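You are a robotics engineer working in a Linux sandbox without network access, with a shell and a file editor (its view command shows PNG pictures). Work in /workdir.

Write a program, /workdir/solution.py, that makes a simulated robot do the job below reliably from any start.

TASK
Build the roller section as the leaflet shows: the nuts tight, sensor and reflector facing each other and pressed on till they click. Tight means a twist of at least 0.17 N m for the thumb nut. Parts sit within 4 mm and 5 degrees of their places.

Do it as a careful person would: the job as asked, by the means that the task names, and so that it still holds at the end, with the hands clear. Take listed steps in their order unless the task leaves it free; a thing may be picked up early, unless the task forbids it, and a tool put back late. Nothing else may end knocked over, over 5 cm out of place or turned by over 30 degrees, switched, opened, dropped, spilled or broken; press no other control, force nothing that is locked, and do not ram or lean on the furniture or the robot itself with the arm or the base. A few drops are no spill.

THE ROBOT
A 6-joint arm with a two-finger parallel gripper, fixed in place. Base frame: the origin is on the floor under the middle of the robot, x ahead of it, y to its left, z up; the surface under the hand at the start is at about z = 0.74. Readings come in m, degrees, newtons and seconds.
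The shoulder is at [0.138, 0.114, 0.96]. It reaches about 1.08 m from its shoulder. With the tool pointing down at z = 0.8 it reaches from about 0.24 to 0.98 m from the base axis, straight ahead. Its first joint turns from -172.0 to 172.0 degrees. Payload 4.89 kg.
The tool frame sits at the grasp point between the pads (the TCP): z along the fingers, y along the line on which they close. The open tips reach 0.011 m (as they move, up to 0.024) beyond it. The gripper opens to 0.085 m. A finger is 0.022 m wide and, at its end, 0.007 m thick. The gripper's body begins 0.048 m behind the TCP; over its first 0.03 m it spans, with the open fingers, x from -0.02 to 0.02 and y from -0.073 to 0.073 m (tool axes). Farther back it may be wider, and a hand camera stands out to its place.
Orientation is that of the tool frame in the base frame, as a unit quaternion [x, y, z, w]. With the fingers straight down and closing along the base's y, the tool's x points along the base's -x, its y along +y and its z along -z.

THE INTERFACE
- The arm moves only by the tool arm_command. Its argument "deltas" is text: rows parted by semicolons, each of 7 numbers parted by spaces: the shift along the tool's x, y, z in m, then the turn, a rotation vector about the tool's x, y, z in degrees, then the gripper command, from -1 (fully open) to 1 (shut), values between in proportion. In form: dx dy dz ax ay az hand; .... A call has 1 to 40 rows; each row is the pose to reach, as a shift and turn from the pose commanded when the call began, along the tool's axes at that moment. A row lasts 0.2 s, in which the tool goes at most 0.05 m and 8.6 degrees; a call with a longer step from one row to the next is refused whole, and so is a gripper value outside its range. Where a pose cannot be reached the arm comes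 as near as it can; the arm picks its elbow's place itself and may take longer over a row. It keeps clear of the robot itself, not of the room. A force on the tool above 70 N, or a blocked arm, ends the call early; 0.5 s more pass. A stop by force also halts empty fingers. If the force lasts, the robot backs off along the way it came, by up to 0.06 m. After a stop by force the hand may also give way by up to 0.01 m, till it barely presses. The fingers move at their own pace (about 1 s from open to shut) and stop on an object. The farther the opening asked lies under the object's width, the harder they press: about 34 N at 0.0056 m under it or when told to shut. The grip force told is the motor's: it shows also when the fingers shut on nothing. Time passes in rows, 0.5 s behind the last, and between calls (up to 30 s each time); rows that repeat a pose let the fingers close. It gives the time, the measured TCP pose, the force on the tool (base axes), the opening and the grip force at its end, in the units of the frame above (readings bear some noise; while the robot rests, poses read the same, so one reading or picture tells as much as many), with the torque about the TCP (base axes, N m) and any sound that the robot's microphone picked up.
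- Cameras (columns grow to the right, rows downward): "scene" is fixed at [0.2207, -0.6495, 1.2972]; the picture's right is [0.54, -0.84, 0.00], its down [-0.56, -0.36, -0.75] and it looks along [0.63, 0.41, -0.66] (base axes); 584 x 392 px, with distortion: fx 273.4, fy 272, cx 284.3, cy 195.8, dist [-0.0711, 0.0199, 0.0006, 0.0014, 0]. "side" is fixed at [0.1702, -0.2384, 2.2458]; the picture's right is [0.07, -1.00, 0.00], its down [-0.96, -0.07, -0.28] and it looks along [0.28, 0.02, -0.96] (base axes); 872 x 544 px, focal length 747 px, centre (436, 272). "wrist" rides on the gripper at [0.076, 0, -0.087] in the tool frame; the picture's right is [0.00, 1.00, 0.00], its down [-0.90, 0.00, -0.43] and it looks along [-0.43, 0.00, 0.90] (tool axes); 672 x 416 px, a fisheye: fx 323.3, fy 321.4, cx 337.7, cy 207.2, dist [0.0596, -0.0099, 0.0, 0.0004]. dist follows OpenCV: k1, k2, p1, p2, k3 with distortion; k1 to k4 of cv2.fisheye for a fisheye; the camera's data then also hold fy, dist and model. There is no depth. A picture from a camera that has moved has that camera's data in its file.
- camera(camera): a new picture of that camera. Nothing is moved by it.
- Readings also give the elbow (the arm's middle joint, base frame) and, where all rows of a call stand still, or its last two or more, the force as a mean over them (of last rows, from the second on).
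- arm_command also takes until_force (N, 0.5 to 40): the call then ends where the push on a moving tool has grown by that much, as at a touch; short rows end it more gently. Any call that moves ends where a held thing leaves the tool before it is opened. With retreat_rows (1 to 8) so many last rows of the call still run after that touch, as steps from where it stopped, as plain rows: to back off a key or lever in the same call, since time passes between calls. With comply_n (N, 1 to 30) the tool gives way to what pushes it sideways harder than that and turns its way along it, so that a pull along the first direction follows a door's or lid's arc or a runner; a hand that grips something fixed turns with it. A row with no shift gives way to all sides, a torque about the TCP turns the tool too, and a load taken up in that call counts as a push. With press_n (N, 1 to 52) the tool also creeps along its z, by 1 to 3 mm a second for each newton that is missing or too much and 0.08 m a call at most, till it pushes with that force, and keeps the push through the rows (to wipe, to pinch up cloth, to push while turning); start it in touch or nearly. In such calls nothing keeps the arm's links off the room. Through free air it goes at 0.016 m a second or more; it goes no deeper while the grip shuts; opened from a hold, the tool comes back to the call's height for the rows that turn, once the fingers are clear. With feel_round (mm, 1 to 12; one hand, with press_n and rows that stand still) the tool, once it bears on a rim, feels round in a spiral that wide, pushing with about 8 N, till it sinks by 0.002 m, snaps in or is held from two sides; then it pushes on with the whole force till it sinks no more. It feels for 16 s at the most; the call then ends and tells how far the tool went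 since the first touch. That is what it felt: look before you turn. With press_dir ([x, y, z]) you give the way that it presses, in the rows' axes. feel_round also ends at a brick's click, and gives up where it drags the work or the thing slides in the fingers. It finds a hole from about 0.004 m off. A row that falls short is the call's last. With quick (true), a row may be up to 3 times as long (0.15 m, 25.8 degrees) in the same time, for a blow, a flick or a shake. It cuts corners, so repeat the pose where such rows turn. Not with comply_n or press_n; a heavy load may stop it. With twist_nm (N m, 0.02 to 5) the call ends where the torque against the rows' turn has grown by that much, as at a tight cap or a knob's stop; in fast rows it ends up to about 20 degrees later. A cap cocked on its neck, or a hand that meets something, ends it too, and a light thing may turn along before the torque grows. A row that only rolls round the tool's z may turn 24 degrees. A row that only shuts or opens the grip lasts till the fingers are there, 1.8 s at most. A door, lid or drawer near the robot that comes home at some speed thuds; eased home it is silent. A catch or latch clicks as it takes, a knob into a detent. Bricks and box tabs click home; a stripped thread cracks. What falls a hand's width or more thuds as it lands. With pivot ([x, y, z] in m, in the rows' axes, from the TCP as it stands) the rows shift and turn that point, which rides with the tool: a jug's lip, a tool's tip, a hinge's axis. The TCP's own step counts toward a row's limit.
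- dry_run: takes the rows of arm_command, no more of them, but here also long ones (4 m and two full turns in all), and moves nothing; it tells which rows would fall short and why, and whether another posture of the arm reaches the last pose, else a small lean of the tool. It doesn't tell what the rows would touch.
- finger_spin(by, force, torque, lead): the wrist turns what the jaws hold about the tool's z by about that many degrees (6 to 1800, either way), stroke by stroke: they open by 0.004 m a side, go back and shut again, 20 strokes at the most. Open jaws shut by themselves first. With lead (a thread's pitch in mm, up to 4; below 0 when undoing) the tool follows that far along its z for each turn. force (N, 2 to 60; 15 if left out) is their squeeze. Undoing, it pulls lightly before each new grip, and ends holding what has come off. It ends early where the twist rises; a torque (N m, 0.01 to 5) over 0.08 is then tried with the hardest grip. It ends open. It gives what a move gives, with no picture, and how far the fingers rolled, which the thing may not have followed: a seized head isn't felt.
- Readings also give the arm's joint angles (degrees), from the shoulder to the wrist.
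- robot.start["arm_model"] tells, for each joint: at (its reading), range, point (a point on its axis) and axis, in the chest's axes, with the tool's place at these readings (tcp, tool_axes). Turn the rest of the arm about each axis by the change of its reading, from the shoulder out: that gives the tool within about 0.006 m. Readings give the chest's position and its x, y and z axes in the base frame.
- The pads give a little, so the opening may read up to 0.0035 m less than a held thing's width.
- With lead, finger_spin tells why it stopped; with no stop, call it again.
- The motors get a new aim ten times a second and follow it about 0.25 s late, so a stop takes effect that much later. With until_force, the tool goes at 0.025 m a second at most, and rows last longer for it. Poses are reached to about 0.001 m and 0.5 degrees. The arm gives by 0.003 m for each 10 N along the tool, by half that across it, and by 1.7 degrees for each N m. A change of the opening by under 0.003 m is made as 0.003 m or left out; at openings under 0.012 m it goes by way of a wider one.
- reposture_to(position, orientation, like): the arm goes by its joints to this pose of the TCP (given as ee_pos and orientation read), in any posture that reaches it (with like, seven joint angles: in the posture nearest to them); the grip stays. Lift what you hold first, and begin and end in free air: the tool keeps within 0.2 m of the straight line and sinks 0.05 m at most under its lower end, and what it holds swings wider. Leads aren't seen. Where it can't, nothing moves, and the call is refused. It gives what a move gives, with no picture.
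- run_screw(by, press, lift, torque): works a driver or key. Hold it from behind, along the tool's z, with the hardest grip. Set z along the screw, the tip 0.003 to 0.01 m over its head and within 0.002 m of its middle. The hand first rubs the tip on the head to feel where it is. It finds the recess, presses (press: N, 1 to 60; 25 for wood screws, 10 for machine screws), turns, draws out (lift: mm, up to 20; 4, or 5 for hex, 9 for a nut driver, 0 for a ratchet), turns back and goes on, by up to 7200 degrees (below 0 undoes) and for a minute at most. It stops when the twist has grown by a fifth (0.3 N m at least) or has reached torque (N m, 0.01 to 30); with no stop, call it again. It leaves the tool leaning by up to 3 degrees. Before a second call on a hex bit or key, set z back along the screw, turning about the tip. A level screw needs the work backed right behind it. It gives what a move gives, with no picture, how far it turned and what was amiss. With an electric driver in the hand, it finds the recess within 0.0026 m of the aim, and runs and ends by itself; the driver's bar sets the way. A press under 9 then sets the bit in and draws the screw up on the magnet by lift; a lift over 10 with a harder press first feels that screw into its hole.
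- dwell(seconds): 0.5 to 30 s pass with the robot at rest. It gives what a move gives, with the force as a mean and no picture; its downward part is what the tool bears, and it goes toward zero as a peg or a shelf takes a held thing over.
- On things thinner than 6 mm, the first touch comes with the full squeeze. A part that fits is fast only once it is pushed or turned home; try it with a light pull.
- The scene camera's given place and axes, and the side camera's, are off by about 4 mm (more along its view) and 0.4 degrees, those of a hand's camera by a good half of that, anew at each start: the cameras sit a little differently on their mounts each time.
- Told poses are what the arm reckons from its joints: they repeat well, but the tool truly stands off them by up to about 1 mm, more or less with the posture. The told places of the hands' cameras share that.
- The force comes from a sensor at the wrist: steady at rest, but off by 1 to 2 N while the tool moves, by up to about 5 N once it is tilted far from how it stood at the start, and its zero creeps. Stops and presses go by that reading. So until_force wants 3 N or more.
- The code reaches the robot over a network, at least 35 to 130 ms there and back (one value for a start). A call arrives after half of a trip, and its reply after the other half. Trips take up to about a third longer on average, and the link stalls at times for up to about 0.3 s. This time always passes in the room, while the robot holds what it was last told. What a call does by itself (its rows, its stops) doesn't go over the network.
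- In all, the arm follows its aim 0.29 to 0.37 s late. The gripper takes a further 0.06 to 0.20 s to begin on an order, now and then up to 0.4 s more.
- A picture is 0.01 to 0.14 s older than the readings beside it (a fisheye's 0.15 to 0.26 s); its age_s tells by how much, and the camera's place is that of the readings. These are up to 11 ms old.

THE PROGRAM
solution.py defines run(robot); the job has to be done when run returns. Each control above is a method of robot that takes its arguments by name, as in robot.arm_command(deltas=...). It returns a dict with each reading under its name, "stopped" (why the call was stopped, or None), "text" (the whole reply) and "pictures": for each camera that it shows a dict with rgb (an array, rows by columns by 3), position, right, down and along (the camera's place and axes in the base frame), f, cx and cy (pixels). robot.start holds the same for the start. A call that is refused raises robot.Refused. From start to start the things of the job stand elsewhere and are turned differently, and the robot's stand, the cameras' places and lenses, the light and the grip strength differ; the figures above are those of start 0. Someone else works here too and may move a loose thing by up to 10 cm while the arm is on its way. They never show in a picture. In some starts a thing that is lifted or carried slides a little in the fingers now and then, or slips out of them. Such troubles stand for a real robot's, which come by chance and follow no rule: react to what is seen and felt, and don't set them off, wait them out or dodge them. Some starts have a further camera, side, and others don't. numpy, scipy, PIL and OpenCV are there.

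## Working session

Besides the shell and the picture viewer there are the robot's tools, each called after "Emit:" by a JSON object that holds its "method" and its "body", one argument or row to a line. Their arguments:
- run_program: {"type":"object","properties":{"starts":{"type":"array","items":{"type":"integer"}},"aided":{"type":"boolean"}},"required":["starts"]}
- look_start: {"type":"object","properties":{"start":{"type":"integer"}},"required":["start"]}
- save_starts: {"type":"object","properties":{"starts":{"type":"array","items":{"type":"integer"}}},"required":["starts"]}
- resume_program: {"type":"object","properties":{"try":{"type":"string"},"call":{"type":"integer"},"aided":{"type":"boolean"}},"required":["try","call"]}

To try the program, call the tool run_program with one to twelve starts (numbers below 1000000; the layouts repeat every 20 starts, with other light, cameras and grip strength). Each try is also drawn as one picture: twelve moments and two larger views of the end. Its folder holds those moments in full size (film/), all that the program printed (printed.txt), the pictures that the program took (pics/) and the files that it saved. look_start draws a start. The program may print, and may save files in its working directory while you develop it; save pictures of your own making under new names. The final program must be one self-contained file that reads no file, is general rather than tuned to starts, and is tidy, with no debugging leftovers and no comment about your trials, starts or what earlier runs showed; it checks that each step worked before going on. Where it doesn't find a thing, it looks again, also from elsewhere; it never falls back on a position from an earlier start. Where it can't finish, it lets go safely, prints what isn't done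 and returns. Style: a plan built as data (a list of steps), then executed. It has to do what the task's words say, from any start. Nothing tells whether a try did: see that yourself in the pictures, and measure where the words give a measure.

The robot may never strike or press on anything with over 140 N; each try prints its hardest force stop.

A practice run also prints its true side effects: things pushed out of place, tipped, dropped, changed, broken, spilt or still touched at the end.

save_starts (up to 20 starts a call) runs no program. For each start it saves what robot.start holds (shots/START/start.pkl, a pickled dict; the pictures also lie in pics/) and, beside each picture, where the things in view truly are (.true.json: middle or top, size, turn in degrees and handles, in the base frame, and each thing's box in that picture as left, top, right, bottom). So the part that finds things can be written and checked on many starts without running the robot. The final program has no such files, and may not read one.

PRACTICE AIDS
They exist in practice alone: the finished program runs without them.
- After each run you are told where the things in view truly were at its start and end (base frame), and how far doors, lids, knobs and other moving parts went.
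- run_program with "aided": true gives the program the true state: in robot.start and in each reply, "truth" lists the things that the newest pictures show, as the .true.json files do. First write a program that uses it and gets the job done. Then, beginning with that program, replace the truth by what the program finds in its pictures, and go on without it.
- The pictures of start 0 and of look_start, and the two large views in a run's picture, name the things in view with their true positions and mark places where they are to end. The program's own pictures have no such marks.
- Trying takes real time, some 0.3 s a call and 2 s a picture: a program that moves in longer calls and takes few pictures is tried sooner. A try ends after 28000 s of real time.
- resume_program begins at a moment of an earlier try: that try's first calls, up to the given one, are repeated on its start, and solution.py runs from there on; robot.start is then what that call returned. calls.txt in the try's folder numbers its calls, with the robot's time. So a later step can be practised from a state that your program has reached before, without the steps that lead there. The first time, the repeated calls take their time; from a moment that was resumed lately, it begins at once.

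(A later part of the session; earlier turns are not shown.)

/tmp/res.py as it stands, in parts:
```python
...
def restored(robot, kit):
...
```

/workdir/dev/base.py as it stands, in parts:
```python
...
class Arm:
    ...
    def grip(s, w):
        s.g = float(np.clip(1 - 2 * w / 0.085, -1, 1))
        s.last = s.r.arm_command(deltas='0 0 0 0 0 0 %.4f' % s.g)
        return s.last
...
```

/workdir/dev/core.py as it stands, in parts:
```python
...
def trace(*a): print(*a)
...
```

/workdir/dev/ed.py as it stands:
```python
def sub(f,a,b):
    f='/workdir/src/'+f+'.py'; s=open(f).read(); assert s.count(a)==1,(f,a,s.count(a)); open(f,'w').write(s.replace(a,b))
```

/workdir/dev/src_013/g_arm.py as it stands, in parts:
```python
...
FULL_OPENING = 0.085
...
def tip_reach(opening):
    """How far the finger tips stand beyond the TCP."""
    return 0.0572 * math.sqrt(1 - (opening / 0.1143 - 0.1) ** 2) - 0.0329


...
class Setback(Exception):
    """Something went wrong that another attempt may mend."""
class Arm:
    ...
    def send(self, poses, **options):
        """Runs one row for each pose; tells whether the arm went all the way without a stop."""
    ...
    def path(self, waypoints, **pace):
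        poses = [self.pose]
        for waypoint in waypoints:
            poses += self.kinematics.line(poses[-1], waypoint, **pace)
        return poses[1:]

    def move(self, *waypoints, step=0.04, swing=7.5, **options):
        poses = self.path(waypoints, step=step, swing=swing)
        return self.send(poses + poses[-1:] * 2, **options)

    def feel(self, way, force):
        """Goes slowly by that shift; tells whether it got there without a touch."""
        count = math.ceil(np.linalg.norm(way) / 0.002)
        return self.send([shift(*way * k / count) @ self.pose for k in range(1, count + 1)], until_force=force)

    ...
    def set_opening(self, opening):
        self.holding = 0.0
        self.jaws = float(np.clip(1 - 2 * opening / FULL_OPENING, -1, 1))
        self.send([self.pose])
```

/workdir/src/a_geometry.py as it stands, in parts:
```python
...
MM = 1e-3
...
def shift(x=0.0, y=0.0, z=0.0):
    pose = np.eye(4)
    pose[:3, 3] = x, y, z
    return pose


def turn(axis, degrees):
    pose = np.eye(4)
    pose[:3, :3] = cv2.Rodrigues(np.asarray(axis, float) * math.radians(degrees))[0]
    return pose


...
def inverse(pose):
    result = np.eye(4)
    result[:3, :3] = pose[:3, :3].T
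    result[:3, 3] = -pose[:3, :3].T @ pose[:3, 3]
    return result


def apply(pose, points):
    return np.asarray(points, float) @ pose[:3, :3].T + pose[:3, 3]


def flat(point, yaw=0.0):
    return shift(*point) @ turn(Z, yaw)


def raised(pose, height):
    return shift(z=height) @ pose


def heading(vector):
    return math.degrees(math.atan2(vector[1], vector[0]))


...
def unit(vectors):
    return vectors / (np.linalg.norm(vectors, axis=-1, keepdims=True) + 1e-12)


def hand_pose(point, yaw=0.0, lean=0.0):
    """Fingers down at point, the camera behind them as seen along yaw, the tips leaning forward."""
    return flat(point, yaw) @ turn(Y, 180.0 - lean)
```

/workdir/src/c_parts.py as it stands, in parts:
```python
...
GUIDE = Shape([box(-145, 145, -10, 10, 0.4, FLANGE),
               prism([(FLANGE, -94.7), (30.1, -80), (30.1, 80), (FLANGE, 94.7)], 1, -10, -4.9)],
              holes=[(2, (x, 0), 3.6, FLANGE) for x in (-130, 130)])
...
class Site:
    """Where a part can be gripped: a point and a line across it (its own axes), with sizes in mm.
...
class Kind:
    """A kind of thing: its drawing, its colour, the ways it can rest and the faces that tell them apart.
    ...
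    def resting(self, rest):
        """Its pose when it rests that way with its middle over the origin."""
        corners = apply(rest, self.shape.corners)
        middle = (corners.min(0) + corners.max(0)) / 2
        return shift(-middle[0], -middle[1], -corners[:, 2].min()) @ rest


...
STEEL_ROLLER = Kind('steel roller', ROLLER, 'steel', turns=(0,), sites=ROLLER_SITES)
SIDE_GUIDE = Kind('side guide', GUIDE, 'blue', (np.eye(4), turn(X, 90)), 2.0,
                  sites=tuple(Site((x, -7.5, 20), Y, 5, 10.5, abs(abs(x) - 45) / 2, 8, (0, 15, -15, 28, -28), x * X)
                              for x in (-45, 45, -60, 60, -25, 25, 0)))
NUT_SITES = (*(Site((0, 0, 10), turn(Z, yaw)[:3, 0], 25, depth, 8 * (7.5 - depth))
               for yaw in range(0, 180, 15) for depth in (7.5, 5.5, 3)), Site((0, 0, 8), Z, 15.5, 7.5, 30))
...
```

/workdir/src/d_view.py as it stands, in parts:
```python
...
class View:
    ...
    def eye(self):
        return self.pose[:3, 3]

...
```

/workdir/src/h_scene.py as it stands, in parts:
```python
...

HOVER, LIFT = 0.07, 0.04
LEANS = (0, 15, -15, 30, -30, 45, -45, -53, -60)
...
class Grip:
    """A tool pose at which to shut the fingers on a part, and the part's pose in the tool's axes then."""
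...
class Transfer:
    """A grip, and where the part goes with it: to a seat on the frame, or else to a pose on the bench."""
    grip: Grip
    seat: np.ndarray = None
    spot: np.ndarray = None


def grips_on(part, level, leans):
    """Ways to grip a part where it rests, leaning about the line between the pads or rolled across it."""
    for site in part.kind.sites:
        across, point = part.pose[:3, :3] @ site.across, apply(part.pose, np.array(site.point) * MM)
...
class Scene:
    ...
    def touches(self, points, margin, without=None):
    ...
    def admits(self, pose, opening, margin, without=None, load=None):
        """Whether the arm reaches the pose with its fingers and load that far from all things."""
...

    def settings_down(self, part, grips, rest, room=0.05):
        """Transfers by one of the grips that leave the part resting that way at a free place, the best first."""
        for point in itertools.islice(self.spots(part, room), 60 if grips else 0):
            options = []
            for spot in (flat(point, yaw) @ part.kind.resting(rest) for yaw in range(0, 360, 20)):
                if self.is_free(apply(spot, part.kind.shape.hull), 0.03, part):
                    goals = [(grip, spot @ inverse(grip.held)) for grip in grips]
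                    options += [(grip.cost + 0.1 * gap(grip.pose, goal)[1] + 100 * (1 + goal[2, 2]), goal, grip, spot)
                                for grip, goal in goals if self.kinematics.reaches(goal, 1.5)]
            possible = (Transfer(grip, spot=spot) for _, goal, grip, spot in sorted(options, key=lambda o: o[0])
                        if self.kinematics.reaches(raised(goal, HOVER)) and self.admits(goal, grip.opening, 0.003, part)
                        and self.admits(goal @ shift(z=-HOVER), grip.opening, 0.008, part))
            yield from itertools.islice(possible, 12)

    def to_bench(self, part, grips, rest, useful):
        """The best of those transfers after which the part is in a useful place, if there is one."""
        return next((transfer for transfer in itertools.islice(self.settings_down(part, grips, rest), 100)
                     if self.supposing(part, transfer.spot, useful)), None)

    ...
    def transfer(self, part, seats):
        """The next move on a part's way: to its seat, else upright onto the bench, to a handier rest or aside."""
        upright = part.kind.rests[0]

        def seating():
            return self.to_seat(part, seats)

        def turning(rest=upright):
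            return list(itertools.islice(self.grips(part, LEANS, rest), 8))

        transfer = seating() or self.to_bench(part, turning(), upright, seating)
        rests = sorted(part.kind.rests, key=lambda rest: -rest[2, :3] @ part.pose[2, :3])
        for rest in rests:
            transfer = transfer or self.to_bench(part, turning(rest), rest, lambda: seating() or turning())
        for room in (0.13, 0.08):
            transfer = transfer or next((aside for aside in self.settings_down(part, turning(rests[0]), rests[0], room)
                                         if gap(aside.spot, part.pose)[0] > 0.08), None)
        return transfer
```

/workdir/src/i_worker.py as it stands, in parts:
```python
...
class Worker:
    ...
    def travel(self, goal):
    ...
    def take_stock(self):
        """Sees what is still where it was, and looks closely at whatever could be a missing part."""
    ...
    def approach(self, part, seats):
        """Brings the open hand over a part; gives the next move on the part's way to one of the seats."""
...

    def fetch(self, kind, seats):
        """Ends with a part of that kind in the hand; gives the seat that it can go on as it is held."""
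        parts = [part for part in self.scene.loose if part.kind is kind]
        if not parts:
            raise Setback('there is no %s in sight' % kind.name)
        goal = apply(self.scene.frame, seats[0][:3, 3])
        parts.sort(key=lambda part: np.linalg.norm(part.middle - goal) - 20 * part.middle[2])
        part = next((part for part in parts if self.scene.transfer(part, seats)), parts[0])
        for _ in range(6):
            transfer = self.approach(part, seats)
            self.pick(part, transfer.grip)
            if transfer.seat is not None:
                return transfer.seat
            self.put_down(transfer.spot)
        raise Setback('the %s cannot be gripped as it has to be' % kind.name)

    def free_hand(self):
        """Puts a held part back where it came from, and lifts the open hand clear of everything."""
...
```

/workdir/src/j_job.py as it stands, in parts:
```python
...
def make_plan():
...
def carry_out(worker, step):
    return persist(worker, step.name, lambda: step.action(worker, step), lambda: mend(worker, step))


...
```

```bash
cd /workdir; ls runs/023_start50 | head -20; grep -n "STEP side guide 2" runs/023_start50/trace.txt | head -3; awk '/STEP side guide 2/{f=1} f' runs/023_start50/trace.txt | cut -c1-260 | head -90; cat runs/023_start50/printed.txt
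```

```text
calls.txt
film
film.png
log.pkl
pics
printed.txt
sk_023_locate.jpg
sk_027_between.jpg
sk_031_held.jpg
sk_036_seated.jpg
sk_038_locate.jpg
sk_043_between.jpg
sk_047_held.jpg
sk_052_seated.jpg
sk_054_locate.jpg
sk_061_between.jpg
sk_065_held.jpg
sk_073_seated.jpg
sk_075_locate.jpg
sk_082_between.jpg
86:131 STEP side guide 2
95:140 STEP side guide 2
108:176 STEP side guide 2
131 STEP side guide 2
133 judged side guide [0.3821 0.202 0.1291] 0.997 0.831 0.806
133 grip side guide 0.00359 0 0.005 [0.7599 -0.3133 0.7735]
136    >  {'until_force': 8} t 301.4 [0.7594, -0.3135, 0.7737] F (-0.1 0.7 0) T (-0.13 -0.04 0) o 0.0195 ()
137 between side guide [-0.0182 -0.0811 0.0876] 0.0072 0.993 0.839 0.812
138 shut 0.0047
139    >  {'until_force': 9} t 306.0 [0.7598, -0.3138, 0.8133] F (0.3 0.4 -1.7) T (-0.08 0.01 0.01) o 0.0047 ()
140    >  {} t 308.1 [0.7299, -0.2663, 0.8741] F (0.7 0.8 0) T (-0.13 0.08 0.01) o 0 (stopped in row 7: the held thing left the tool; the commanded pose is now the measured one)
140 SETBACK the part slipped out of the fingers
140 STEP side guide 2
160 frame again 0.589
160 kept ()
160 leads side guide (([0.6985 -0.2703 0.7549] 1 1 0.75 0.71) ([0.6971 -0.2748 0.7503] 0 0.88 0.23 0.22) ([0.6071 -0.2808 0.75] 0 0.78 0.16 0.14))
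166 sightings side guide (([0.6986 -0.2703 0.7556] 1 1 0.71 0.67) ([0.6918 -0.2745 0.75] 0 0.85 0.21 0.14))
168 judged side guide [-0.166 -0.1101 -0.0071] 0.994 0.859 0.778
168 grip side guide 0.00663 0 0.005 [0.7438 -0.2744 0.7741]
172    >  {'until_force': 8} t 418.1 [0.7428, -0.2749, 0.774] F (-0.2 1 0.3) T (-0.16 -0.05 0.03) o 0.0195 ()
173 between side guide [0.1914 0.2289 -0.0114] 0.0557 0.993 0.836 0.826
174 shut 0.0047
175    >  {'until_force': 9} t 422.6 [0.7429, -0.2746, 0.8138] F (0 1.2 -1.6) T (-0.19 -0.05 0.01) o 0.0047 ()
176    >  {} t 424.6 [0.7163, -0.2344, 0.8741] F (-0.1 1.3 -0.2) T (-0.2 -0.04 0.01) o 0 (heard: thud stopped in row 6: the held thing left the tool; the commanded pose is now the measured one)
176 SETBACK the part slipped out of the fingers
176 STEP side guide 2
196 frame again 0.617
196 kept ()
196 leads side guide (([0.7064 -0.3587 0.7499] 0 1 0.64 0.63) ([0.7077 -0.3616 0.7566] 0.5 0.82 0.5 0.35) ([0.7052 -0.3543 0.7549] 1 0.9 0.34 0.2))
202 sightings side guide (([0.7065 -0.3584 0.7504] 0 1 0.65 0.65) ([0.7035 -0.3566 0.7567] 0.5 0.93 0.35 0.23))
202 SETBACK the hand cannot get at the side guide
202 STEP side guide 2
222 frame again 0.6
222 kept ()
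222 SETBACK the hand cannot get at the side guide
222 STEP side guide 2
242 frame again 0.591
242 kept ()
242 SETBACK the hand cannot get at the side guide
242 STEP side guide 2
262 frame again 0.561
262 kept ()
262 SETBACK the hand cannot get at the side guide
262 STEP side guide 2
282 frame again 0.613
282 kept ()
282 SETBACK the hand cannot get at the side guide
282 STEP clearing the hand
side guide 2: the part slipped out of the fingers
side guide 2: the part slipped out of the fingers
side guide 2: the hand cannot get at the side guide
side guide 2: the hand cannot get at the side guide
side guide 2: the hand cannot get at the side guide
side guide 2: the hand cannot get at the side guide
side guide 2: the hand cannot get at the side guide
Not done: side guide 2, thumb nut 1, tightening nut 1, thumb nut 2, tightening nut 2, thumb nut 3, tightening nut 3, thumb nut 4, tightening nut 4, sensor, reflector
```

```bash
cd /workdir; cat src/e_fit.py src/f_find.py
```

```text
# ---------------------------------------------------------------- fitting drawings to pictures

# How far a fit may move a thing: along x, y, z (m) and about them (radians).
ON_BENCH = (0.02, 0.02, 0.0003, 0.001, 0.001, 0.2)
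ON_THINGS = (0.01, 0.01, 0.005, 0.1, 0.1, 0.2)
ON_SEAT = (0.003, 0.003, 0.002, 0.02, 0.02, 0.05)
ON_STUD = (0.001, 0.001, 0.001, 0.001, 0.001, 0.001)
FRAME_PLAY = (0.005, 0.005, 0.0005, 0.002, 0.002, 0.03)
HELD_STILL = (0.002, 0.001, 0.0007, 0.006, 0.01, 0.006)
HELD_SLID = (0.01, 0.001, 0.01, 0.006, 0.1, 0.006)


@dataclass
class Fit:
    """A pose, the share of the drawing's edges that the pictures bear out, and that share where it is least."""
    pose: np.ndarray
    support: float
    firmness: float


def middle_of(shape, pose):
    return apply(pose, (shape.corners.min(0) + shape.corners.max(0)) / 2)


def fit(shape, pose, views, spread=ON_BENCH, pivot=None, hidden_by=(), search=0.003, outline=0.0):
    """Moves a pose onto the pictures' edges, as far as spread allows along and about the pivot's axes.

    It looks for edges up to search away, and before that for the thing's outline up to outline away.
    """
    pivot = shift(*middle_of(shape, pose)) if pivot is None else pivot
    base, values = inverse(pivot) @ pose, np.zeros(6)
    eyes = [inverse(view.pose) @ pivot for view in views]
    grain = min(view.grain(pivot[:3, 3]) for view in views)
    widest = np.clip(search / grain, 3.0, 16.0)
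    stages = [(match_outline, max(4, round(outline / grain * part))) for part in (1, 0.7, 0.4) if outline]
    stages += [(match_edges, round(2 * reach) / 2) for reach in np.geomspace(widest, 1.5, 2 + int(widest ** 0.5))]
    for matcher, reach in stages + stages[-1:]:
        matches = [matcher(view, shape, pose, reach, hidden_by) for view in views]
        weights = np.concatenate([match.weights for match in matches])

        def errors(step):
            moved = twist(step) @ base
            return np.concatenate([m.errors(view, eye @ moved) for m, view, eye in zip(matches, views, eyes)])

        values = solve(errors, values, 0.3 * weights / reach, spread, 0.8 * reach, rounds=3)
        pose = pivot @ twist(values) @ base
    close = np.minimum(3 * weights, 1) * np.exp(-0.5 * (errors(values) / math.hypot(0.55, 0.17 * MM / grain)) ** 2)
    ways = unit(np.array([errors(values + step) - errors(values) for step in np.eye(6)[:3] * 1e-5]).T)[:, :2]
    shares = np.linalg.eigvals(np.linalg.solve(ways.T @ ways + 2 * np.eye(2), ways.T * close @ ways))
    if shape.axis is not None:
        pose = pose @ turn(shape.axis, math.degrees(untwist(inverse(pose) @ pivot @ base)[3:] @ shape.axis))
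    return Fit(pose, close.sum() / (len(close) + 10), shares.real.min())


def calibrate(views, pose, mount):
    """The camera's true seat on the hand, and the frame's pose, from several views of the bare frame."""
    values = np.r_[untwist(mount), np.zeros(4)]
    spread = (0.003, 0.003, 0.004, 0.005, 0.005, 0.005, 0.02, 0.02, 0.0001, 0.1)

    def frame_at(step):
        return pose @ flat(step[6:9], math.degrees(step[9]))

    for reach in (6, 4, 3, 2, 1.5, 1.5):
        matches = [match_edges(view, FRAME, frame_at(values), reach) for view in views]

        def errors(step):
            seat, frame = twist(step), frame_at(step)
            return np.concatenate([m.errors(view, inverse(view.told @ seat) @ frame)
                                   for m, view in zip(matches, views)])

        weights = np.concatenate([match.weights for match in matches])
        values = solve(errors, values, 0.05 * weights / reach, spread, 0.7 * reach)
        for view in views:
            view.pose = view.told @ twist(values)
    return twist(values), frame_at(values)


def likeness(kind, pose, views, hidden_by=()):
    """How well the thing's outline, at that pose, encloses its colour in the pictures: 0 to 1."""
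    right = wrong = own = 0.0
    for view in views:
        outline = np.clip(view.project(apply(pose, kind.shape.points)), 0, view.clear.shape[::-1])
        grain = view.grain(middle_of(kind.shape, pose))
        rim = max(4 * MM, 4 * grain)
        low, high = outline.min(0) - 1.5 * rim / grain, outline.max(0) + 1.5 * rim / grain
        pitch = max(1, round(np.prod(high - low) ** 0.5 / 70))
        pixels = np.mgrid[int(low[0]):int(high[0]):pitch, int(low[1]):int(high[1]):pitch].reshape(2, -1).T
        ends = view.on_level(pixels, apply(pose, kind.shape.corners)[:, 2].min() - rim)
        seen = view.shows(pixels) & covers(kind.shape, pose, view, ends, rim)
        for shape, place in hidden_by:
            ends_above = view.on_level(pixels[seen], middle_of(kind.shape, pose)[2])
            seen[seen] = ~covers(shape, place, view, ends_above, grain)
        pixels, ends = pixels[seen], ends[seen]
        inside = covers(kind.shape, pose, view, ends, -min(grain, 1.5 * MM))
        outside = ~covers(kind.shape, pose, view, ends, grain)
        coloured = view.shows(pixels, kind.colour)
        filled = coloured | view.shows(pixels, 'solid') | view.shows(pixels, 'black')
        right += pitch ** 2 * (inside & filled).sum()
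        wrong += pitch ** 2 * ((inside & ~filled) | (outside & coloured)).sum()
        own += pitch ** 2 * (inside & coloured).sum()
    return min(right, 2.5 * own) / (right + wrong + 10)


def marks_agree(kind, pose, views):
    """Whether the faces that show have the colour they should have."""
    votes = 0
    for point, normal, colour, coloured in kind.marks:
        point = apply(pose, np.array([point]) * MM)
        for view in views:
            pixel = view.project(point)
            if unit(view.eye - point[0]) @ pose[:3, :3] @ normal > 0.35 and view.shows(pixel)[0]:
                votes += 1 if view.shows(pixel, colour)[0] == coloured else -1
    return votes >= 0


# ---------------------------------------------------------------- finding things

CELL = 0.0025


def plan_grid(low, high, level):
    x, y = np.meshgrid(np.arange(low[0], high[0], CELL), np.arange(low[1], high[1], CELL), indexing='ij')
    return np.dstack([x, y, np.full_like(x, level)])


def edge_maps(image, floor):
    """Where the image has edges: the cosine and the sine of twice their angle."""
    down, right = (np.atleast_3d(cv2.Sobel(image, -1, *order)) / 8 for order in ((0, 1), (1, 0)))
    energy = (down ** 2 + right ** 2).mean(2) + floor ** 2
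    return [(down ** 2 - right ** 2).mean(2) / energy, 2 * (down * right).mean(2) / energy]


def plan_of(views, grid, colours):
    """Maps from above: for each colour 1 where it lies, -1 where it doesn't, 0 where unseen; then the edges."""
    maps, total = np.zeros((len(colours) + 2, *grid.shape[:2]), np.float32), 1e-3
    for view in views:
        pixels = view.project(grid)
        weight = unit(view.eye - grid)[..., 2] ** 8 * view.shows(pixels)
        edges = edge_maps(sample(cv2.GaussianBlur(view.soft, (0, 0), 1.0), pixels), 0.25)
        maps += weight * np.array([2 * view.shows(pixels, colour) - 1 for colour in colours] + edges)
        total = total + weight
    return np.float32(maps / total)


def tops(things, points):
    """The height of the uppermost of the things over each point, or else that of the point."""
    eye = points.reshape(-1, 3).mean(0) + 50 * Z
    depths = [shape.depths(apply(inverse(pose), points.reshape(-1, 3)), apply(inverse(pose), eye))
              for shape, pose in things]
    return eye[2] + np.min(depths, 0).reshape(points.shape[:-1]) * (points[..., 2] - eye[2])


def stencils(shape, pose, yaws):
    """For each yaw, weights for the thing's footprint, for a rim round it and for its outline's edges."""
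    size = int(np.linalg.norm(apply(pose, shape.corners)[:, :2], axis=1).max() / CELL) + 5
    grid = plan_grid([-size * CELL] * 2, [(size + 0.5) * CELL] * 2, -0.002)
    footprint = np.float32(tops([(shape, pose)], grid) > -0.001)
    widened = cv2.dilate(footprint, cv2.getStructuringElement(cv2.MORPH_ELLIPSE, (7, 7)))
    for yaw in yaws:
        rotation = cv2.getRotationMatrix2D((size, size), yaw, 1.0)
        inside, rim = (cv2.warpAffine(part, rotation, part.shape) for part in (footprint, widened - footprint))
        edges = edge_maps(cv2.GaussianBlur(inside, (0, 0), 0.6), 0.25)
        yield [inside / inside.sum(), rim / rim.sum(), *(edges / np.hypot(*edges).sum())]


def candidates(kind, rest, views, area, level, count, taken=(), shape=None, yaws=None):
    """The places (flat poses) within the area where the thing's footprint suits the maps best."""
    shape = shape or kind.shape
    yaws = np.arange(0, 180, kind.yaw_step) if yaws is None else yaws
    corners = apply(rest, shape.corners)
    border = np.linalg.norm(corners[:, :2], axis=1).max() + 0.01
    grid = plan_grid(area[0] - border, area[1] + border, level + 0.5 * corners[:, 2].max())
    own, solid, *edges = plan_of(views, grid, (kind.colour, 'solid'))
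    layers = [(own + solid) / 2, -0.7 * own, *edges]
    merit = np.array([sum(cv2.filter2D(layer, -1, weights, borderType=cv2.BORDER_CONSTANT)
                          for layer, weights in zip(layers, stencil)) for stencil in stencils(shape, rest, yaws)])
    best = merit.max(0) * ((grid[..., :2] >= area[0]) & (grid[..., :2] <= area[1])).all(2)
    best *= (cv2.dilate(own, np.ones((7, 7))) > 0) | (shape is FRAME)
    for other, place in taken:
        best[best > 0.6] *= ~other.holds(apply(inverse(place), grid[best > 0.6]), 0.003)
    found = []
    while len(found) < count and best.max() > 0.6:
        cell = np.unravel_index(best.argmax(), best.shape)
        found.append(flat((*grid[cell][:2], level), yaws[merit[:, cell[0], cell[1]].argmax()]))
        local = apply(inverse(found[-1] @ rest), grid.reshape(-1, 3))
        near = shape.holds(local, 0.012 if shape is not ROLLER else -0.005).reshape(best.shape)
        best[near | (np.linalg.norm(grid - grid[cell], axis=2) < 0.015)] = 0
    return found


def dropped(shape, pose, things, bench):
    """The pose that the thing comes to when it sinks straight down onto the other things."""
    middle, points = middle_of(shape, pose), apply(pose, shape.hull)
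    floor = tops(things, points * (1, 1, 0) + bench * Z)
    ups = unit(np.mgrid[-0.6:0.61:0.03, -0.6:0.61:0.03, 1:2].reshape(3, -1).T)
    heights = (floor - ups @ (points - middle).T).max(1)
    best = np.argmin(heights + 0.002 * np.linalg.norm(ups[:, :2], axis=1))
    tilt = turn(unit(np.cross(ups[best], Z)), math.degrees(math.acos(min(1.0, ups[best, 2]))))
    return shift(*middle[:2], heights[best]) @ tilt @ shift(*-middle) @ pose


@dataclass
class Sighting:
    pose: np.ndarray
    merit: float
    likeness: float
    support: float
    firmness: float

    @property
    def sure(self):
        return self.likeness > 0.65 and self.support > 0.45 and self.firmness > 0.3


def best_views(views, shape, pose, count=3):
    """The views that show most of the thing, from close by and from above."""
    points = apply(pose, shape.points[::5])
    worth = [(view.shows(view.project(points)) * unit(view.eye - points)[:, 2] ** 2).mean()
             / view.grain(points.mean(0)) for view in views]
    return [views[i] for i in np.argsort(worth)[::-1][:count] if worth[i] >= 0.5 * max(worth)]


def judge(kind, pose, views, hidden_by=(), **options):
    """Fits a guess to the pictures and rates the result."""
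    views = best_views(views, kind.shape, pose)
    result = fit(kind.shape, pose, views, hidden_by=hidden_by, **options)
    if kind.shape is ROLLER:
        result.pose = result.pose @ turn(Y, heading(result.pose[2, [2, 0]]))
    alike = likeness(kind, result.pose, views, hidden_by)
    merit = (alike + result.support) * (1.0 if marks_agree(kind, result.pose, views) else 0.7)
    return Sighting(result.pose, merit, alike, result.support, result.firmness)


def guesses(kind, views, area, level, count, taken):
    """For each likely place at that level, the poses that a thing of the kind could have there."""
    for standing, turns in ((True, kind.turns), (False, (0, 180))):
        rests = [kind.resting(rest) for rest in kind.rests if (abs(rest[2, 2]) > 0.9) == standing]
        for place in candidates(kind, rests[0], views, area, level, count, taken) if rests else ():
            yield [place @ turn(Z, yaw) @ rest for rest in rests for yaw in turns]


def ranked(sightings):
    return sorted(sightings, key=lambda sighting: -sighting.merit)


def find(kind, views, area, bench, count, things=()):
    """Sightings of things of a kind that rest on the bench within the area, the likeliest first."""
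    return ranked(ranked(judge(kind, pose, views, things, outline=0.012) for pose in poses)[0]
                  for poses in guesses(kind, views, area, bench, count, things))


def find_fallen(kind, views, area, bench, count, things):
    """Sightings of things of a kind that lie on or against other things, the likeliest first."""
    alike = [thing for thing in things if thing[0] is LEAFLET or (kind is STEEL_ROLLER and thing[0] is not RACK)]
    masked, sightings = [without(view, alike) for view in views], []
    for height in (0.008, 0.025, 0.045):
        for poses in guesses(kind, masked, area, bench + height, count, things):
            rests = [dropped(kind.shape, pose, things, bench) for pose in poses]
            sightings += ranked(judge(kind, rest, views, things, spread=ON_THINGS, search=0.007)
                                for rest, pose in zip(rests, poses)
                                if middle_of(kind.shape, rest)[2] > middle_of(kind.shape, pose)[2] - height + 0.002)[:1]
    return ranked(sightings)


def polish(kind, seen, views, things):
    """The best sighting that can be had by starting from poses all round one of a fallen thing."""
    for _ in range(2):
        middle = shift(*middle_of(kind.shape, seen.pose))
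        nudges = [twist(step) for step in np.vstack([np.eye(6), -np.eye(6)]) * np.repeat((0.006, 0.05), 3)]
        seen = ranked([seen] + [judge(kind, middle @ nudge @ inverse(middle) @ seen.pose, views, things,
                                      spread=ON_THINGS) for nudge in nudges])[0]
    return seen


def find_bench(views, level):
    """The corners of the bench's top."""
    grid = plan_grid((0.15, -1.0), (1.4, 1.0), level)
    _, labels, sizes, _ = cv2.connectedComponentsWithStats(np.uint8(plan_of(views, grid, ('solid',))[0] < -0.5))
    top = grid[labels == 1 + sizes[1:, cv2.CC_STAT_AREA].argmax(), :2]
    return np.percentile(top, (0.3, 99.7), axis=0)


def find_leaflet(views, area, bench):
    """The leaflet, by the lower edge of its sheet, which faces the robot."""
    places = candidates(THE_LEAFLET, np.eye(4), views, area + [(0.15, 0.2), (-0.05, -0.2)], bench, 6,
                        shape=LEAFLET_FOOT, yaws=np.arange(-135, -44, 3))
    sightings = [judge(THE_LEAFLET, place, views, search=0.006, outline=0.03) for place in places]
    return sorted(sightings, key=lambda sighting: -sighting.support)


def find_rack(views, area, bench):
    """The full rack, by the brake roller that lies in one of its slots."""
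    seat = shift(z=RACK_LEVEL * MM)
    sightings = []
    for place in candidates(BRAKE_ROLLER, seat, views, area, bench, 2):
        place = judge(BRAKE_ROLLER, place @ seat, views, search=0.008).pose @ inverse(seat)
        sightings += [judge(THE_RACK, place @ shift(x * MM), views, outline=0.006) for x in SLOTS]
    return ranked(sightings)
```

```bash
cd /workdir; cp -r src dev/src_023; cat dev/ed.py; cat dev/mk; cat dev/nospin.py; cat dev/drop.py; sed -n 196,204p runs/023_start50/calls.txt | cut -c1-150
```

```text
def sub(f,a,b):
    f='/workdir/src/'+f+'.py'; s=open(f).read(); assert s.count(a)==1,(f,a,s.count(a)); open(f,'w').write(s.replace(a,b))
#!/bin/bash
cd /workdir; cat src/*.py dev/log.py "$@" > solution.py; python3 -m py_compile solution.py
def tighten(worker, step):
    pass
RETRIES = 3
def tighten(worker, step):
    pass
RETRIES = 4
_travel = Worker.travel
_D = {'todo': None}
def _drop_travel(self, goal):
    if _D['todo'] is None:
        rng = _D['rng'] = np.random.default_rng(int(abs(self.scene.kinematics.base[:2]).sum() * 1e6) + SEED)
        _D['todo'] = {'brake roller': [0] if rng.random() < .4 else [], 'steel roller': sorted(rng.choice(5, 2, replace=False)), 'side guide': [int(rng.integers(2))], 'thumb nut': sorted(rng.choice(5, 2, replace=False)), 'sensor': [int(rng.integers(2))], 'reflector': [int(rng.integers(2))]}
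        _D['n'] = dict.fromkeys(_D['todo'], 0); _D['last'] = None
    if self.part and self.grip is not _D['last']:
        _D['last'] = self.grip; name = self.part.kind.name; k = _D['n'][name]; _D['n'][name] += 1
        if k in _D['todo'][name]:
            wp = self.scene.low_route(self.arm.pose, goal, self.arm.opening, apply(self.held, self.part.kind.shape.hull))
            poses = self.arm.path(wp, step=0.025, swing=5.0); n = min(len(poses), int(_D['rng'].integers(1, 8)))
            poses = poses[:n + 2]; o = self.arm.pose
            g = 1 - 2 * (self.arm.opening + 0.012) / FULL_OPENING
            rows = '; '.join(' '.join('%.5f' % v for v in (*s[:3], *np.degrees(s[3:]), 1 if i < n - 1 else g)) for i, s in enumerate(untwist(inverse(o) @ p) for p in poses))
            self.arm.holding = 0.0
            try: self.arm.take(self.robot.arm_command(deltas=rows))
            except Setback: pass
            self.arm.set_opening(0)
            trace('DROPPED', name, self.arm.pose[:3, 3], self.arm.opening)
            raise Setback('DROPPED ' + name)
    _travel(self, goal)
Worker.travel = _drop_travel
_carry = carry_out
def carry_out(worker, step):
    if not _carry(worker, step): print('GAVE UP', step.name); worker.free_hand()
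    return True
SEED = 2
196 460.9 s camera
197 495.9 s arm_command
198 496.0 s camera
199 500.5 s arm_command
200 500.6 s camera
201 505.1 s arm_command
202 505.2 s camera
203 518.5 s arm_command
204 519.5 s arm_command
```

View /workdir/runs/023_start50/film.png

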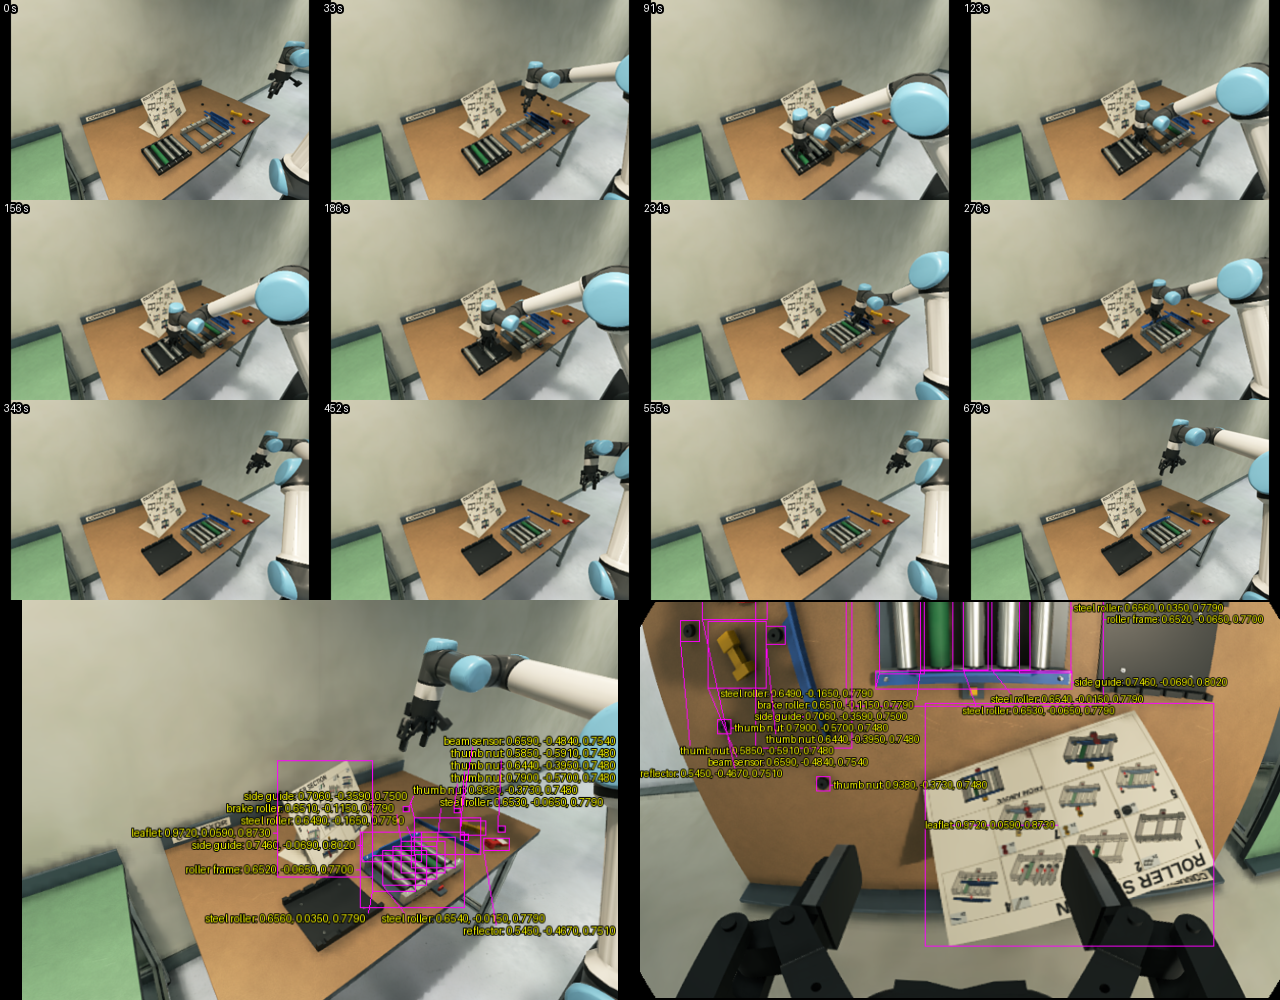

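```bash
cd /workdir/dev; cat > /tmp/e.py <<'EOF'
from ed import sub
sub('c_parts', '''SIDE_GUIDE = Kind('side guide', GUIDE, 'blue', (np.eye(4), turn(X, 90)), 2.0,
                  sites=tuple(Site((x, -7.5, 20), Y, 5, 10.5, abs(abs(x) - 45) / 2, 8, (0, 15, -15, 28, -28), x * X)
                              for x in (-45, 45, -60, 60, -25, 25, 0)))
''', '''GUIDE_SITES = tuple(Site((x, y, z), across, width, depth, abs(abs(x) - 45) / 2, 8, (0, 15, -15, 28, -28), x * X)
                    for y, z, across, width, depth in ((-7.5, 20, Y, 5, 10.5), (4, 3.2, Z, 5.6, 6))
                    for x in (-45, 45, -60, 60, -25, 25, 0))
SIDE_GUIDE = Kind('side guide', GUIDE, 'blue', (np.eye(4), turn(X, 90)), 2.0, sites=GUIDE_SITES)
''')
sub('h_scene', '''    """A grip, and where the part goes with it: to a seat on the frame, or else to a pose on the bench."""
    grip: Grip
    seat: np.ndarray = None
    spot: np.ndarray = None
''', '''    """A grip, and where the part goes with it: to a seat on the frame, or else to a pose on the bench.

    With a drag the part isn't lifted: the shut fingers press on it and roll it over by that shift.
    """
    grip: Grip
    seat: np.ndarray = None
    spot: np.ndarray = None
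    drag: np.ndarray = None
''')
sub('h_scene', '''    def settings_down(self''', '''    def rolling_over(self, part):
        """The transfer that rights a toppled guide where it lies, if there is room for that."""
        corners = apply(part.pose, part.kind.shape.corners)
        ridge = corners[corners[:, 2] > corners[:, 2].max() - 0.004].mean(0)
        if part.kind is not SIDE_GUIDE or part.pose[2, 2] > 0.2 or ridge[2] > self.level + 0.023:
            return None
        way = unit(part.pose[:3, 2] * (-1, -1, 0))
        spot = flat((*(ridge + 0.015 * way)[:2], self.level), heading(part.pose[:, 0]))
        if self.touches(apply(spot, GUIDE.hull), 0.012, part):
            return None
        for yaw in (0, 180, 90, -90):
            pose = hand_pose(ridge + 0.003 * way + (tip_reach(0) + 0.008) * Z, heading(way) + yaw)
            if (all(self.admits(shift(*way * length - 0.015 * Z) @ pose, 0.0, 0.002, part) for length in (0, ROLL_OVER))
                    and self.admits(raised(pose, HOVER), FULL_OPENING, 0.008)):
                return Transfer(Grip(pose, inverse(pose) @ part.pose, 0, 0, 0, 0), spot=spot, drag=ROLL_OVER * way)
        return None

    def settings_down(self''')
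sub('h_scene', 'HOVER, LIFT = 0.07, 0.04', 'HOVER, LIFT, ROLL_OVER = 0.07, 0.04, 0.026')
sub('h_scene', '''        transfer = seating() or self.to_bench(part, turning(), upright, seating)
''', '''        def handy():
            return seating() or self.rolling_over(part) or turning()

        transfer = seating() or self.rolling_over(part) or self.to_bench(part, turning(), upright, seating)
''')
sub('h_scene', 'rest, lambda: seating() or turning())', 'rest, handy)')
sub('i_worker', '''    def fetch(self''', '''    def roll_over(self, part, transfer):
        """Presses the shut finger tips on a part's ridge and drags it over."""
        arm = self.arm
        arm.set_opening(0)
        arm.move(transfer.grip.pose, step=0.02, until_force=5)
        if arm.feel(-0.014 * Z, 4):
            raise Setback('the %s is not under the fingers' % part.kind.name)
        trace('ridge', (arm.pose - transfer.grip.pose)[:3, 3] * 1e3)  # dev
        arm.send(arm.path([shift(*transfer.drag) @ arm.pose], step=0.001), press_n=5)
        trace('dragged', (arm.pose - transfer.grip.pose)[:3, 3] * 1e3)  # dev
        arm.move(raised(arm.pose, 0.05), step=0.01)
        arm.set_opening(FULL_OPENING)
        part.pose = transfer.spot

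    def fetch(self''')
sub('i_worker', '''            transfer = self.approach(part, seats)
            self.pick''', '''            transfer = self.approach(part, seats)
            if transfer.drag is not None:
                self.roll_over(part, transfer)
                continue
            self.pick''')
EOF
PYTHONPATH=. python3 /tmp/e.py
cat > x_guide.py <<'EOF'
def _run(robot):
    plan = make_plan()
    w = restored(robot, [s.kind for s in plan if s.action is place])
    step = [s for s in plan if s.name == 'side guide 2'][0]
    w.take_stock()
    print(carry_out(w, step))
    w.free_hand()
EOF
cd ..; dev/mkres 023_start50 196 dev/x_guide.py; cat dev/t_plan.py | head -60
```

```text
from core import *
import time
for st in map(int,sys.argv[1:]) if sys.argv[1:] else range(20):
    S=pickle.load(open(f'/workdir/shots/{st}/start.pkl','rb'))
    sc=Scene(Kinematics(S)); sc.area=np.array([[.385,-.84],[1.17,.55]]) if st!=9 else np.array([[.335,-.74],[1.115,.65]])
    T=truth(st); sc.frame=[p for n,s,p in T if n=='roller frame'][0]
    sc.loose=[Part(KINDS[{'beam sensor':'sensor'}.get(n,n)],p) for n,s,p in T if n!='roller frame']
    for p in sc.loose:
        if p.kind.shape is not ROLLER: p.pose=raised(p.pose,0.74-apply(p.pose,p.kind.shape.corners)[:,2].min())
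    out=[]
    if os.environ.get('UD'):
        for p in [p for p in sc.loose if p.kind is THUMB_NUT][:2]: p.pose=flat((*p.middle[:2],.74))@THUMB_NUT.resting(THUMB_NUT.rests[2])
    def go(p,seats):
        t0=time.time(); o=[]
        for _ in range(6):
            t=sc.transfer(p,seats)
            if t is None: o.append('FAIL'); break
            if t.seat is not None: sc.loose.remove(p); sc.fitted.append((p.kind,t.seat)); break
            goal=t.spot@inverse(t.grip.held)
            sc.loose.remove(p); r=sc.low_route(raised(t.grip.pose,LIFT),raised(goal,.03),t.grip.width,apply(t.grip.held,p.kind.shape.hull)); sc.loose.append(p)
            o.append('c%d '%t.grip.cost+'r%.2f l%d/%d w%d d%.2f->%d%s'%(np.hypot(*(p.middle-sc.kinematics.base)[:2]),math.degrees(math.acos(min(1,-t.grip.pose[2,2]))),t.grip.roll,t.grip.width*1e3,np.linalg.norm(p.middle-middle_of(p.kind.shape,t.spot)),math.degrees(math.acos(-goal[2,2])),' z'+'/'.join('%d'%((q[2,3]-.74)*1e3) for q in r) if r else ' NOROUTE')); p.pose=t.spot
        if o: out.append(p.kind.name[-6:]+': '+' | '.join(o)+' (%.1fs)'%(time.time()-t0))
    for x,p in zip(SLOTS,[p for p in sc.loose if p.kind.shape is ROLLER]):
        s=shift(x*MM,0,AXLE_LEVEL*MM); go(p,[s,s@turn(Z,180)])
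    for a,p in zip((0,180),[p for p in sc.loose if p.kind is SIDE_GUIDE]): go(p,[turn(Z,a)@shift(0,.093,.047)])
    for (x,y),p in zip(STUDS,[p for p in sc.loose if p.kind is THUMB_NUT]): go(p,[shift(x*MM,y*MM,.059)@turn(Z,a) for a in range(0,360,30)])
    for k,y in ((BEAM_SENSOR,1),(THE_REFLECTOR,-1)):
        for p in [p for p in sc.loose if p.kind is k]: go(p,[shift(0,y*.124,.012)])
    print(st,'; '.join(out))
```

Emit:
{"method": "resume_program", "body": {
  "try": "023_start50",
  "call": 196
}}

```text
start 50: the program crashed; ended at 461 s after 1 calls; force stops 0; side effects: none; picture: runs/024_start50/film.png
truly, at the start (base frame, m): roller frame middle [0.652, -0.065, 0.77], turned -92.0 degrees; steel roller middle [0.68, 0.364, 0.764], turned -90.0 degrees; steel roller middle [0.68, 0.214, 0.764], turned -90.0 degrees; steel roller middle [0.68, 0.166, 0.764], turned -90.0 degrees; brake roller middle [0.68, 0.314, 0.764], turned -90.0 degrees; steel roller middle [0.68, 0.264, 0.764], turned -90.0 degrees; side guide middle [0.677, -0.255, 0.755], turned -4.0 degrees; side guide middle [0.714, -0.308, 0.755], turned 2.0 degrees; thumb nut middle [0.938, -0.373, 0.748], turned 38.0 degrees; thumb nut middle [0.79, -0.57, 0.748], turned 161.0 degrees; thumb nut middle [0.644, -0.393, 0.748], turned 88.0 degrees; thumb nut middle [0.585, -0.591, 0.748], turned -60.0 degrees; beam sensor middle [0.659, -0.484, 0.754], turned -70.0 degrees; reflector middle [0.545, -0.467, 0.751], turned -20.0 degrees
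truly, at the end (base frame, m): roller frame middle [0.652, -0.065, 0.77], turned -92.0 degrees; steel roller middle [0.649, -0.165, 0.779], turned -92.0 degrees; steel roller middle [0.654, -0.015, 0.779], turned -92.0 degrees; steel roller middle [0.656, 0.035, 0.779], turned -92.0 degrees; brake roller middle [0.651, -0.115, 0.779], turned -92.0 degrees; steel roller middle [0.653, -0.065, 0.779], turned -92.0 degrees; side guide middle [0.746, -0.069, 0.802], turned -92.0 degrees; side guide middle [0.706, -0.359, 0.75], turned 5.0 degrees; thumb nut middle [0.938, -0.373, 0.748], turned 38.0 degrees; thumb nut middle [0.79, -0.57, 0.748], turned 161.0 degrees; thumb nut middle [0.644, -0.395, 0.748], turned 87.0 degrees; thumb nut middle [0.585, -0.591, 0.748], turned -60.0 degrees; beam sensor middle [0.659, -0.484, 0.754], turned -70.0 degrees; reflector middle [0.545, -0.467, 0.751], turned -20.0 degrees; leaflet middle [0.972, 0.059, 0.873], turned -71.0 degrees
Traceback (most recent call last):
  File "solution.py", line 1802, in run
    _run(robot)
    ~~~~^^^^^^^
  File "solution.py", line 1827, in _run
    w.take_stock()
    ~~~~~~~~~~~~^^
  File "solution.py", line 1370, in take_stock
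    views = self.look_round(np.r_[self.site[:2], scene.level], (-100, 0, 100), 0.28) + self.overview()
            ~~~~~~~~~~~~~~~^^^^^^^^^^^^^^^^^^^^^^^^^^^^^^^^^^^^^^^^^^^^^^^^^^^^^^^^^
  File "solution.py", line 1295, in look_round
    return self.look_from(poses)
           ~~~~~~~~~~~~~~^^^^^^^
  File "solution.py", line 1280, in look_from
    self.travel(pose)
    ~~~~~~~~~~~^^^^^^
  File "solution.py", line 1272, in travel
    if not arm.move(*waypoints, **pace):
           ~~~~~~~~^^^^^^^^^^^^^^^^^^^^
  File "solution.py", line 919, in move
    return self.send(poses + poses[-1:] * 2, **options)
           ~~~~~~~~~^^^^^^^^^^^^^^^^^^^^^^^^^^^^^^^^^^^
  File "solution.py", line 906, in send
    if self.take(self.robot.arm_command(deltas=rows, **options))['stopped']:
                 ~~~~~~~~~~~~~~~~~~~~~~^^^^^^^^^^^^^^^^^^^^^^^^
  File "solution.py", line 1785, in call
    r = f(**kw); _T['n'] += 1
Refused: -1.00706 is not a number from -1 to 1
```

```bash
cd /workdir; sed -i "s|else 1 - 2 \* now\['opening'\] / FULL_OPENING|else max(-1.0, 1 - 2 * now['opening'] / FULL_OPENING)|" dev/mkres; dev/mkres 023_start50 196 dev/x_guide.py; grep -n "w.arm.jaws" solution.py
```

```text
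1816:    w.arm.jaws = 1.0 if now['grasp_force'] > 5 else max(-1.0, 1 - 2 * now['opening'] / FULL_OPENING)
```

Emit:
{"method": "resume_program", "body": {
  "try": "023_start50",
  "call": 196
}}

```text
start 50: the program ran to its end; ended at 626 s after 54 calls; force stops 0; side effects: none; picture: runs/025_start50/film.png
truly, at the start (base frame, m): roller frame middle [0.652, -0.065, 0.77], turned -92.0 degrees; steel roller middle [0.68, 0.364, 0.764], turned -90.0 degrees; steel roller middle [0.68, 0.214, 0.764], turned -90.0 degrees; steel roller middle [0.68, 0.166, 0.764], turned -90.0 degrees; brake roller middle [0.68, 0.314, 0.764], turned -90.0 degrees; steel roller middle [0.68, 0.264, 0.764], turned -90.0 degrees; side guide middle [0.677, -0.255, 0.755], turned -4.0 degrees; side guide middle [0.714, -0.308, 0.755], turned 2.0 degrees; thumb nut middle [0.938, -0.373, 0.748], turned 38.0 degrees; thumb nut middle [0.79, -0.57, 0.748], turned 161.0 degrees; thumb nut middle [0.644, -0.393, 0.748], turned 88.0 degrees; thumb nut middle [0.585, -0.591, 0.748], turned -60.0 degrees; beam sensor middle [0.659, -0.484, 0.754], turned -70.0 degrees; reflector middle [0.545, -0.467, 0.751], turned -20.0 degrees
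truly, at the end (base frame, m): roller frame middle [0.652, -0.065, 0.77], turned -92.0 degrees; steel roller middle [0.649, -0.165, 0.779], turned -92.0 degrees; steel roller middle [0.654, -0.015, 0.779], turned -92.0 degrees; steel roller middle [0.656, 0.035, 0.779], turned -92.0 degrees; brake roller middle [0.651, -0.115, 0.779], turned -92.0 degrees; steel roller middle [0.653, -0.065, 0.779], turned -92.0 degrees; side guide middle [0.746, -0.069, 0.802], turned -92.0 degrees; side guide middle [0.56, -0.062, 0.802], turned 88.0 degrees; thumb nut middle [0.938, -0.373, 0.748], turned 38.0 degrees; thumb nut middle [0.79, -0.57, 0.748], turned 161.0 degrees; thumb nut middle [0.644, -0.395, 0.748], turned 87.0 degrees; thumb nut middle [0.585, -0.591, 0.748], turned -60.0 degrees; beam sensor middle [0.659, -0.484, 0.754], turned -70.0 degrees; reflector middle [0.545, -0.467, 0.751], turned -20.0 degrees; leaflet middle [0.972, 0.059, 0.873], turned -71.0 degrees
True
```

```bash
cd /workdir; cut -c1-230 runs/025_start50/trace.txt
```

```text
214 frame again 0.605
214 kept ()
214 leads side guide (([0.7061 -0.3584 0.75] -0 1 0.71 0.68) ([0.7063 -0.3496 0.7548] 1 0.79 0.38 0.38))
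220 sightings side guide (([0.7065 -0.3583 0.7504] 0 1 0.64 0.64) ([0.7059 -0.3551 0.7541] 0.3 0.9 0.4 0.38))
220 STEP side guide 2
222 judged side guide [-0.2159 0.1298 -0.055] 0.999 0.638 0.584
224    >  {'until_force': 5} t 565.8 [0.7048, -0.3432, 0.7924] F (-0.1 1.4 0.5) T (-0.23 -0.05 0.02) o 0 ()
225    >  {'until_force': 4} t 567.9 [0.7048, -0.3434, 0.7837] F (0.1 0.8 0.6) T (-0.14 -0.01 0.02) o 0 (stopped in row 7 (touch))
225 ridge [-0.19 -0.2 -8.7]
226    >  {'press_n': 5} t 573.9 [0.703, -0.3181, 0.7695] F (0 -1.1 4.1) T (-0.12 -0.04 0) o 0 ()
226 dragged [-1.99 25.1 -22.9]
231 judged side guide [-0.15 1.99 0.03] 0.998 0.84 0.807
231 grip side guide 0.0116 0 0.005 [0.7496 -0.3325 0.7737]
236    >  {'until_force': 8} t 600.7 [0.7493, -0.3322, 0.7733] F (0.1 1.7 0.2) T (-0.28 -0.01 0.01) o 0.0208 ()
237 between side guide [-0.0728 -0.0883 0.0672] 0.0369 0.995 0.84 0.805
238 shut 0.0047
239    >  {'until_force': 9} t 605.1 [0.7493, -0.3319, 0.8135] F (-0.3 1.3 -1.3) T (-0.2 -0.08 -0.01) o 0.0047 ()
241 held side guide [-0.13 0.84 -0.13 1.81 0.13 -1.74] 0.703 0.566 [-0.13 0.84 -0.13 1.81 0.13 -1.74] 0.703 0.566 
241 frame [0.2207 -0.0278 0.1886 0.0313 -0.3866 -0.5839] 0.677 0.658
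243    >  {'until_force': 5} t 615.6 [0.5683, -0.0166, 0.8203] F (-0.3 0.9 0) T (-0.14 -0.07 0.02) o 0.0047 (stopped in row 12 (touch))
243 touch side guide [0.4515 -0.0794 -0.7068]
246 frame [-0.2717 -0.2791 0.1017 -0.0469 -0.6239 1.029] 0.736 0.751
246 seated side guide [0.1 -0.19 0.18 13.06 -6.91 -3.4] 0.968 0.635 0.55
```

```bash
cd /workdir/dev; cat > /tmp/e.py <<'EOF'
from ed import sub
sub('c_parts', "(np.eye(4), turn(X, 90)), 2.0, sites=GUIDE_SITES)", "(np.eye(4), turn(X, 90), turn(X, -121.7)), 2.0, sites=GUIDE_SITES)")
EOF
PYTHONPATH=. python3 /tmp/e.py
cat > x_guide2.py <<'EOF'
def _run(robot):
    plan = make_plan()
    w = restored(robot, [s.kind for s in plan if s.action is place])
    step = [s for s in plan if s.name == 'side guide 2'][0]
    w.take_stock()
    part = [p for p in w.scene.loose if p.kind is SIDE_GUIDE][0]
    seats = [step.seat]
    w.roll_over(part, w.approach(part, seats))
    w.approach(part, seats)
    arm = w.arm
    way = part.pose[:3, 1]
    pose = hand_pose(apply(part.pose, np.array([0, -5, 30.1]) * MM) + (tip_reach(0) + 0.008) * Z, heading(way))
    w.travel(raised(pose, 0.05))
    arm.set_opening(0)
    arm.move(pose, step=0.02); arm.feel(-0.014 * Z, 4)
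    arm.send(arm.path([shift(*way * 0.036) @ arm.pose], step=0.001), press_n=4)
    arm.move(raised(arm.pose, 0.07), step=0.01)
    arm.set_opening(FULL_OPENING)
    w.scene.loose.remove(part)
    trace('TOPPLED')
    w.take_stock()
    print([(p.middle, p.pose[2, :3]) for p in w.scene.loose if p.kind is SIDE_GUIDE])
    print(carry_out(w, step))
    w.free_hand()
EOF
cd ..; dev/mkres 023_start50 196 dev/x_guide2.py; python3 - <<'EOF'
import sys; sys.path.insert(0,'/workdir/dev')
from core import *
for r in SIDE_GUIDE.rests:
    c=apply(SIDE_GUIDE.resting(r),GUIDE.corners); print(np.sort(c[:,2])[:6]*1e3, c[:,2].max()*1e3)
EOF
```

```text
[0.  0.  0.  0.  5.6 5.6] 29.7
[0. 0. 0. 0. 0. 0.] 20.0
[0.     0.     0.0132 0.0132 2.9426 2.9426] 19.958863434485725
```

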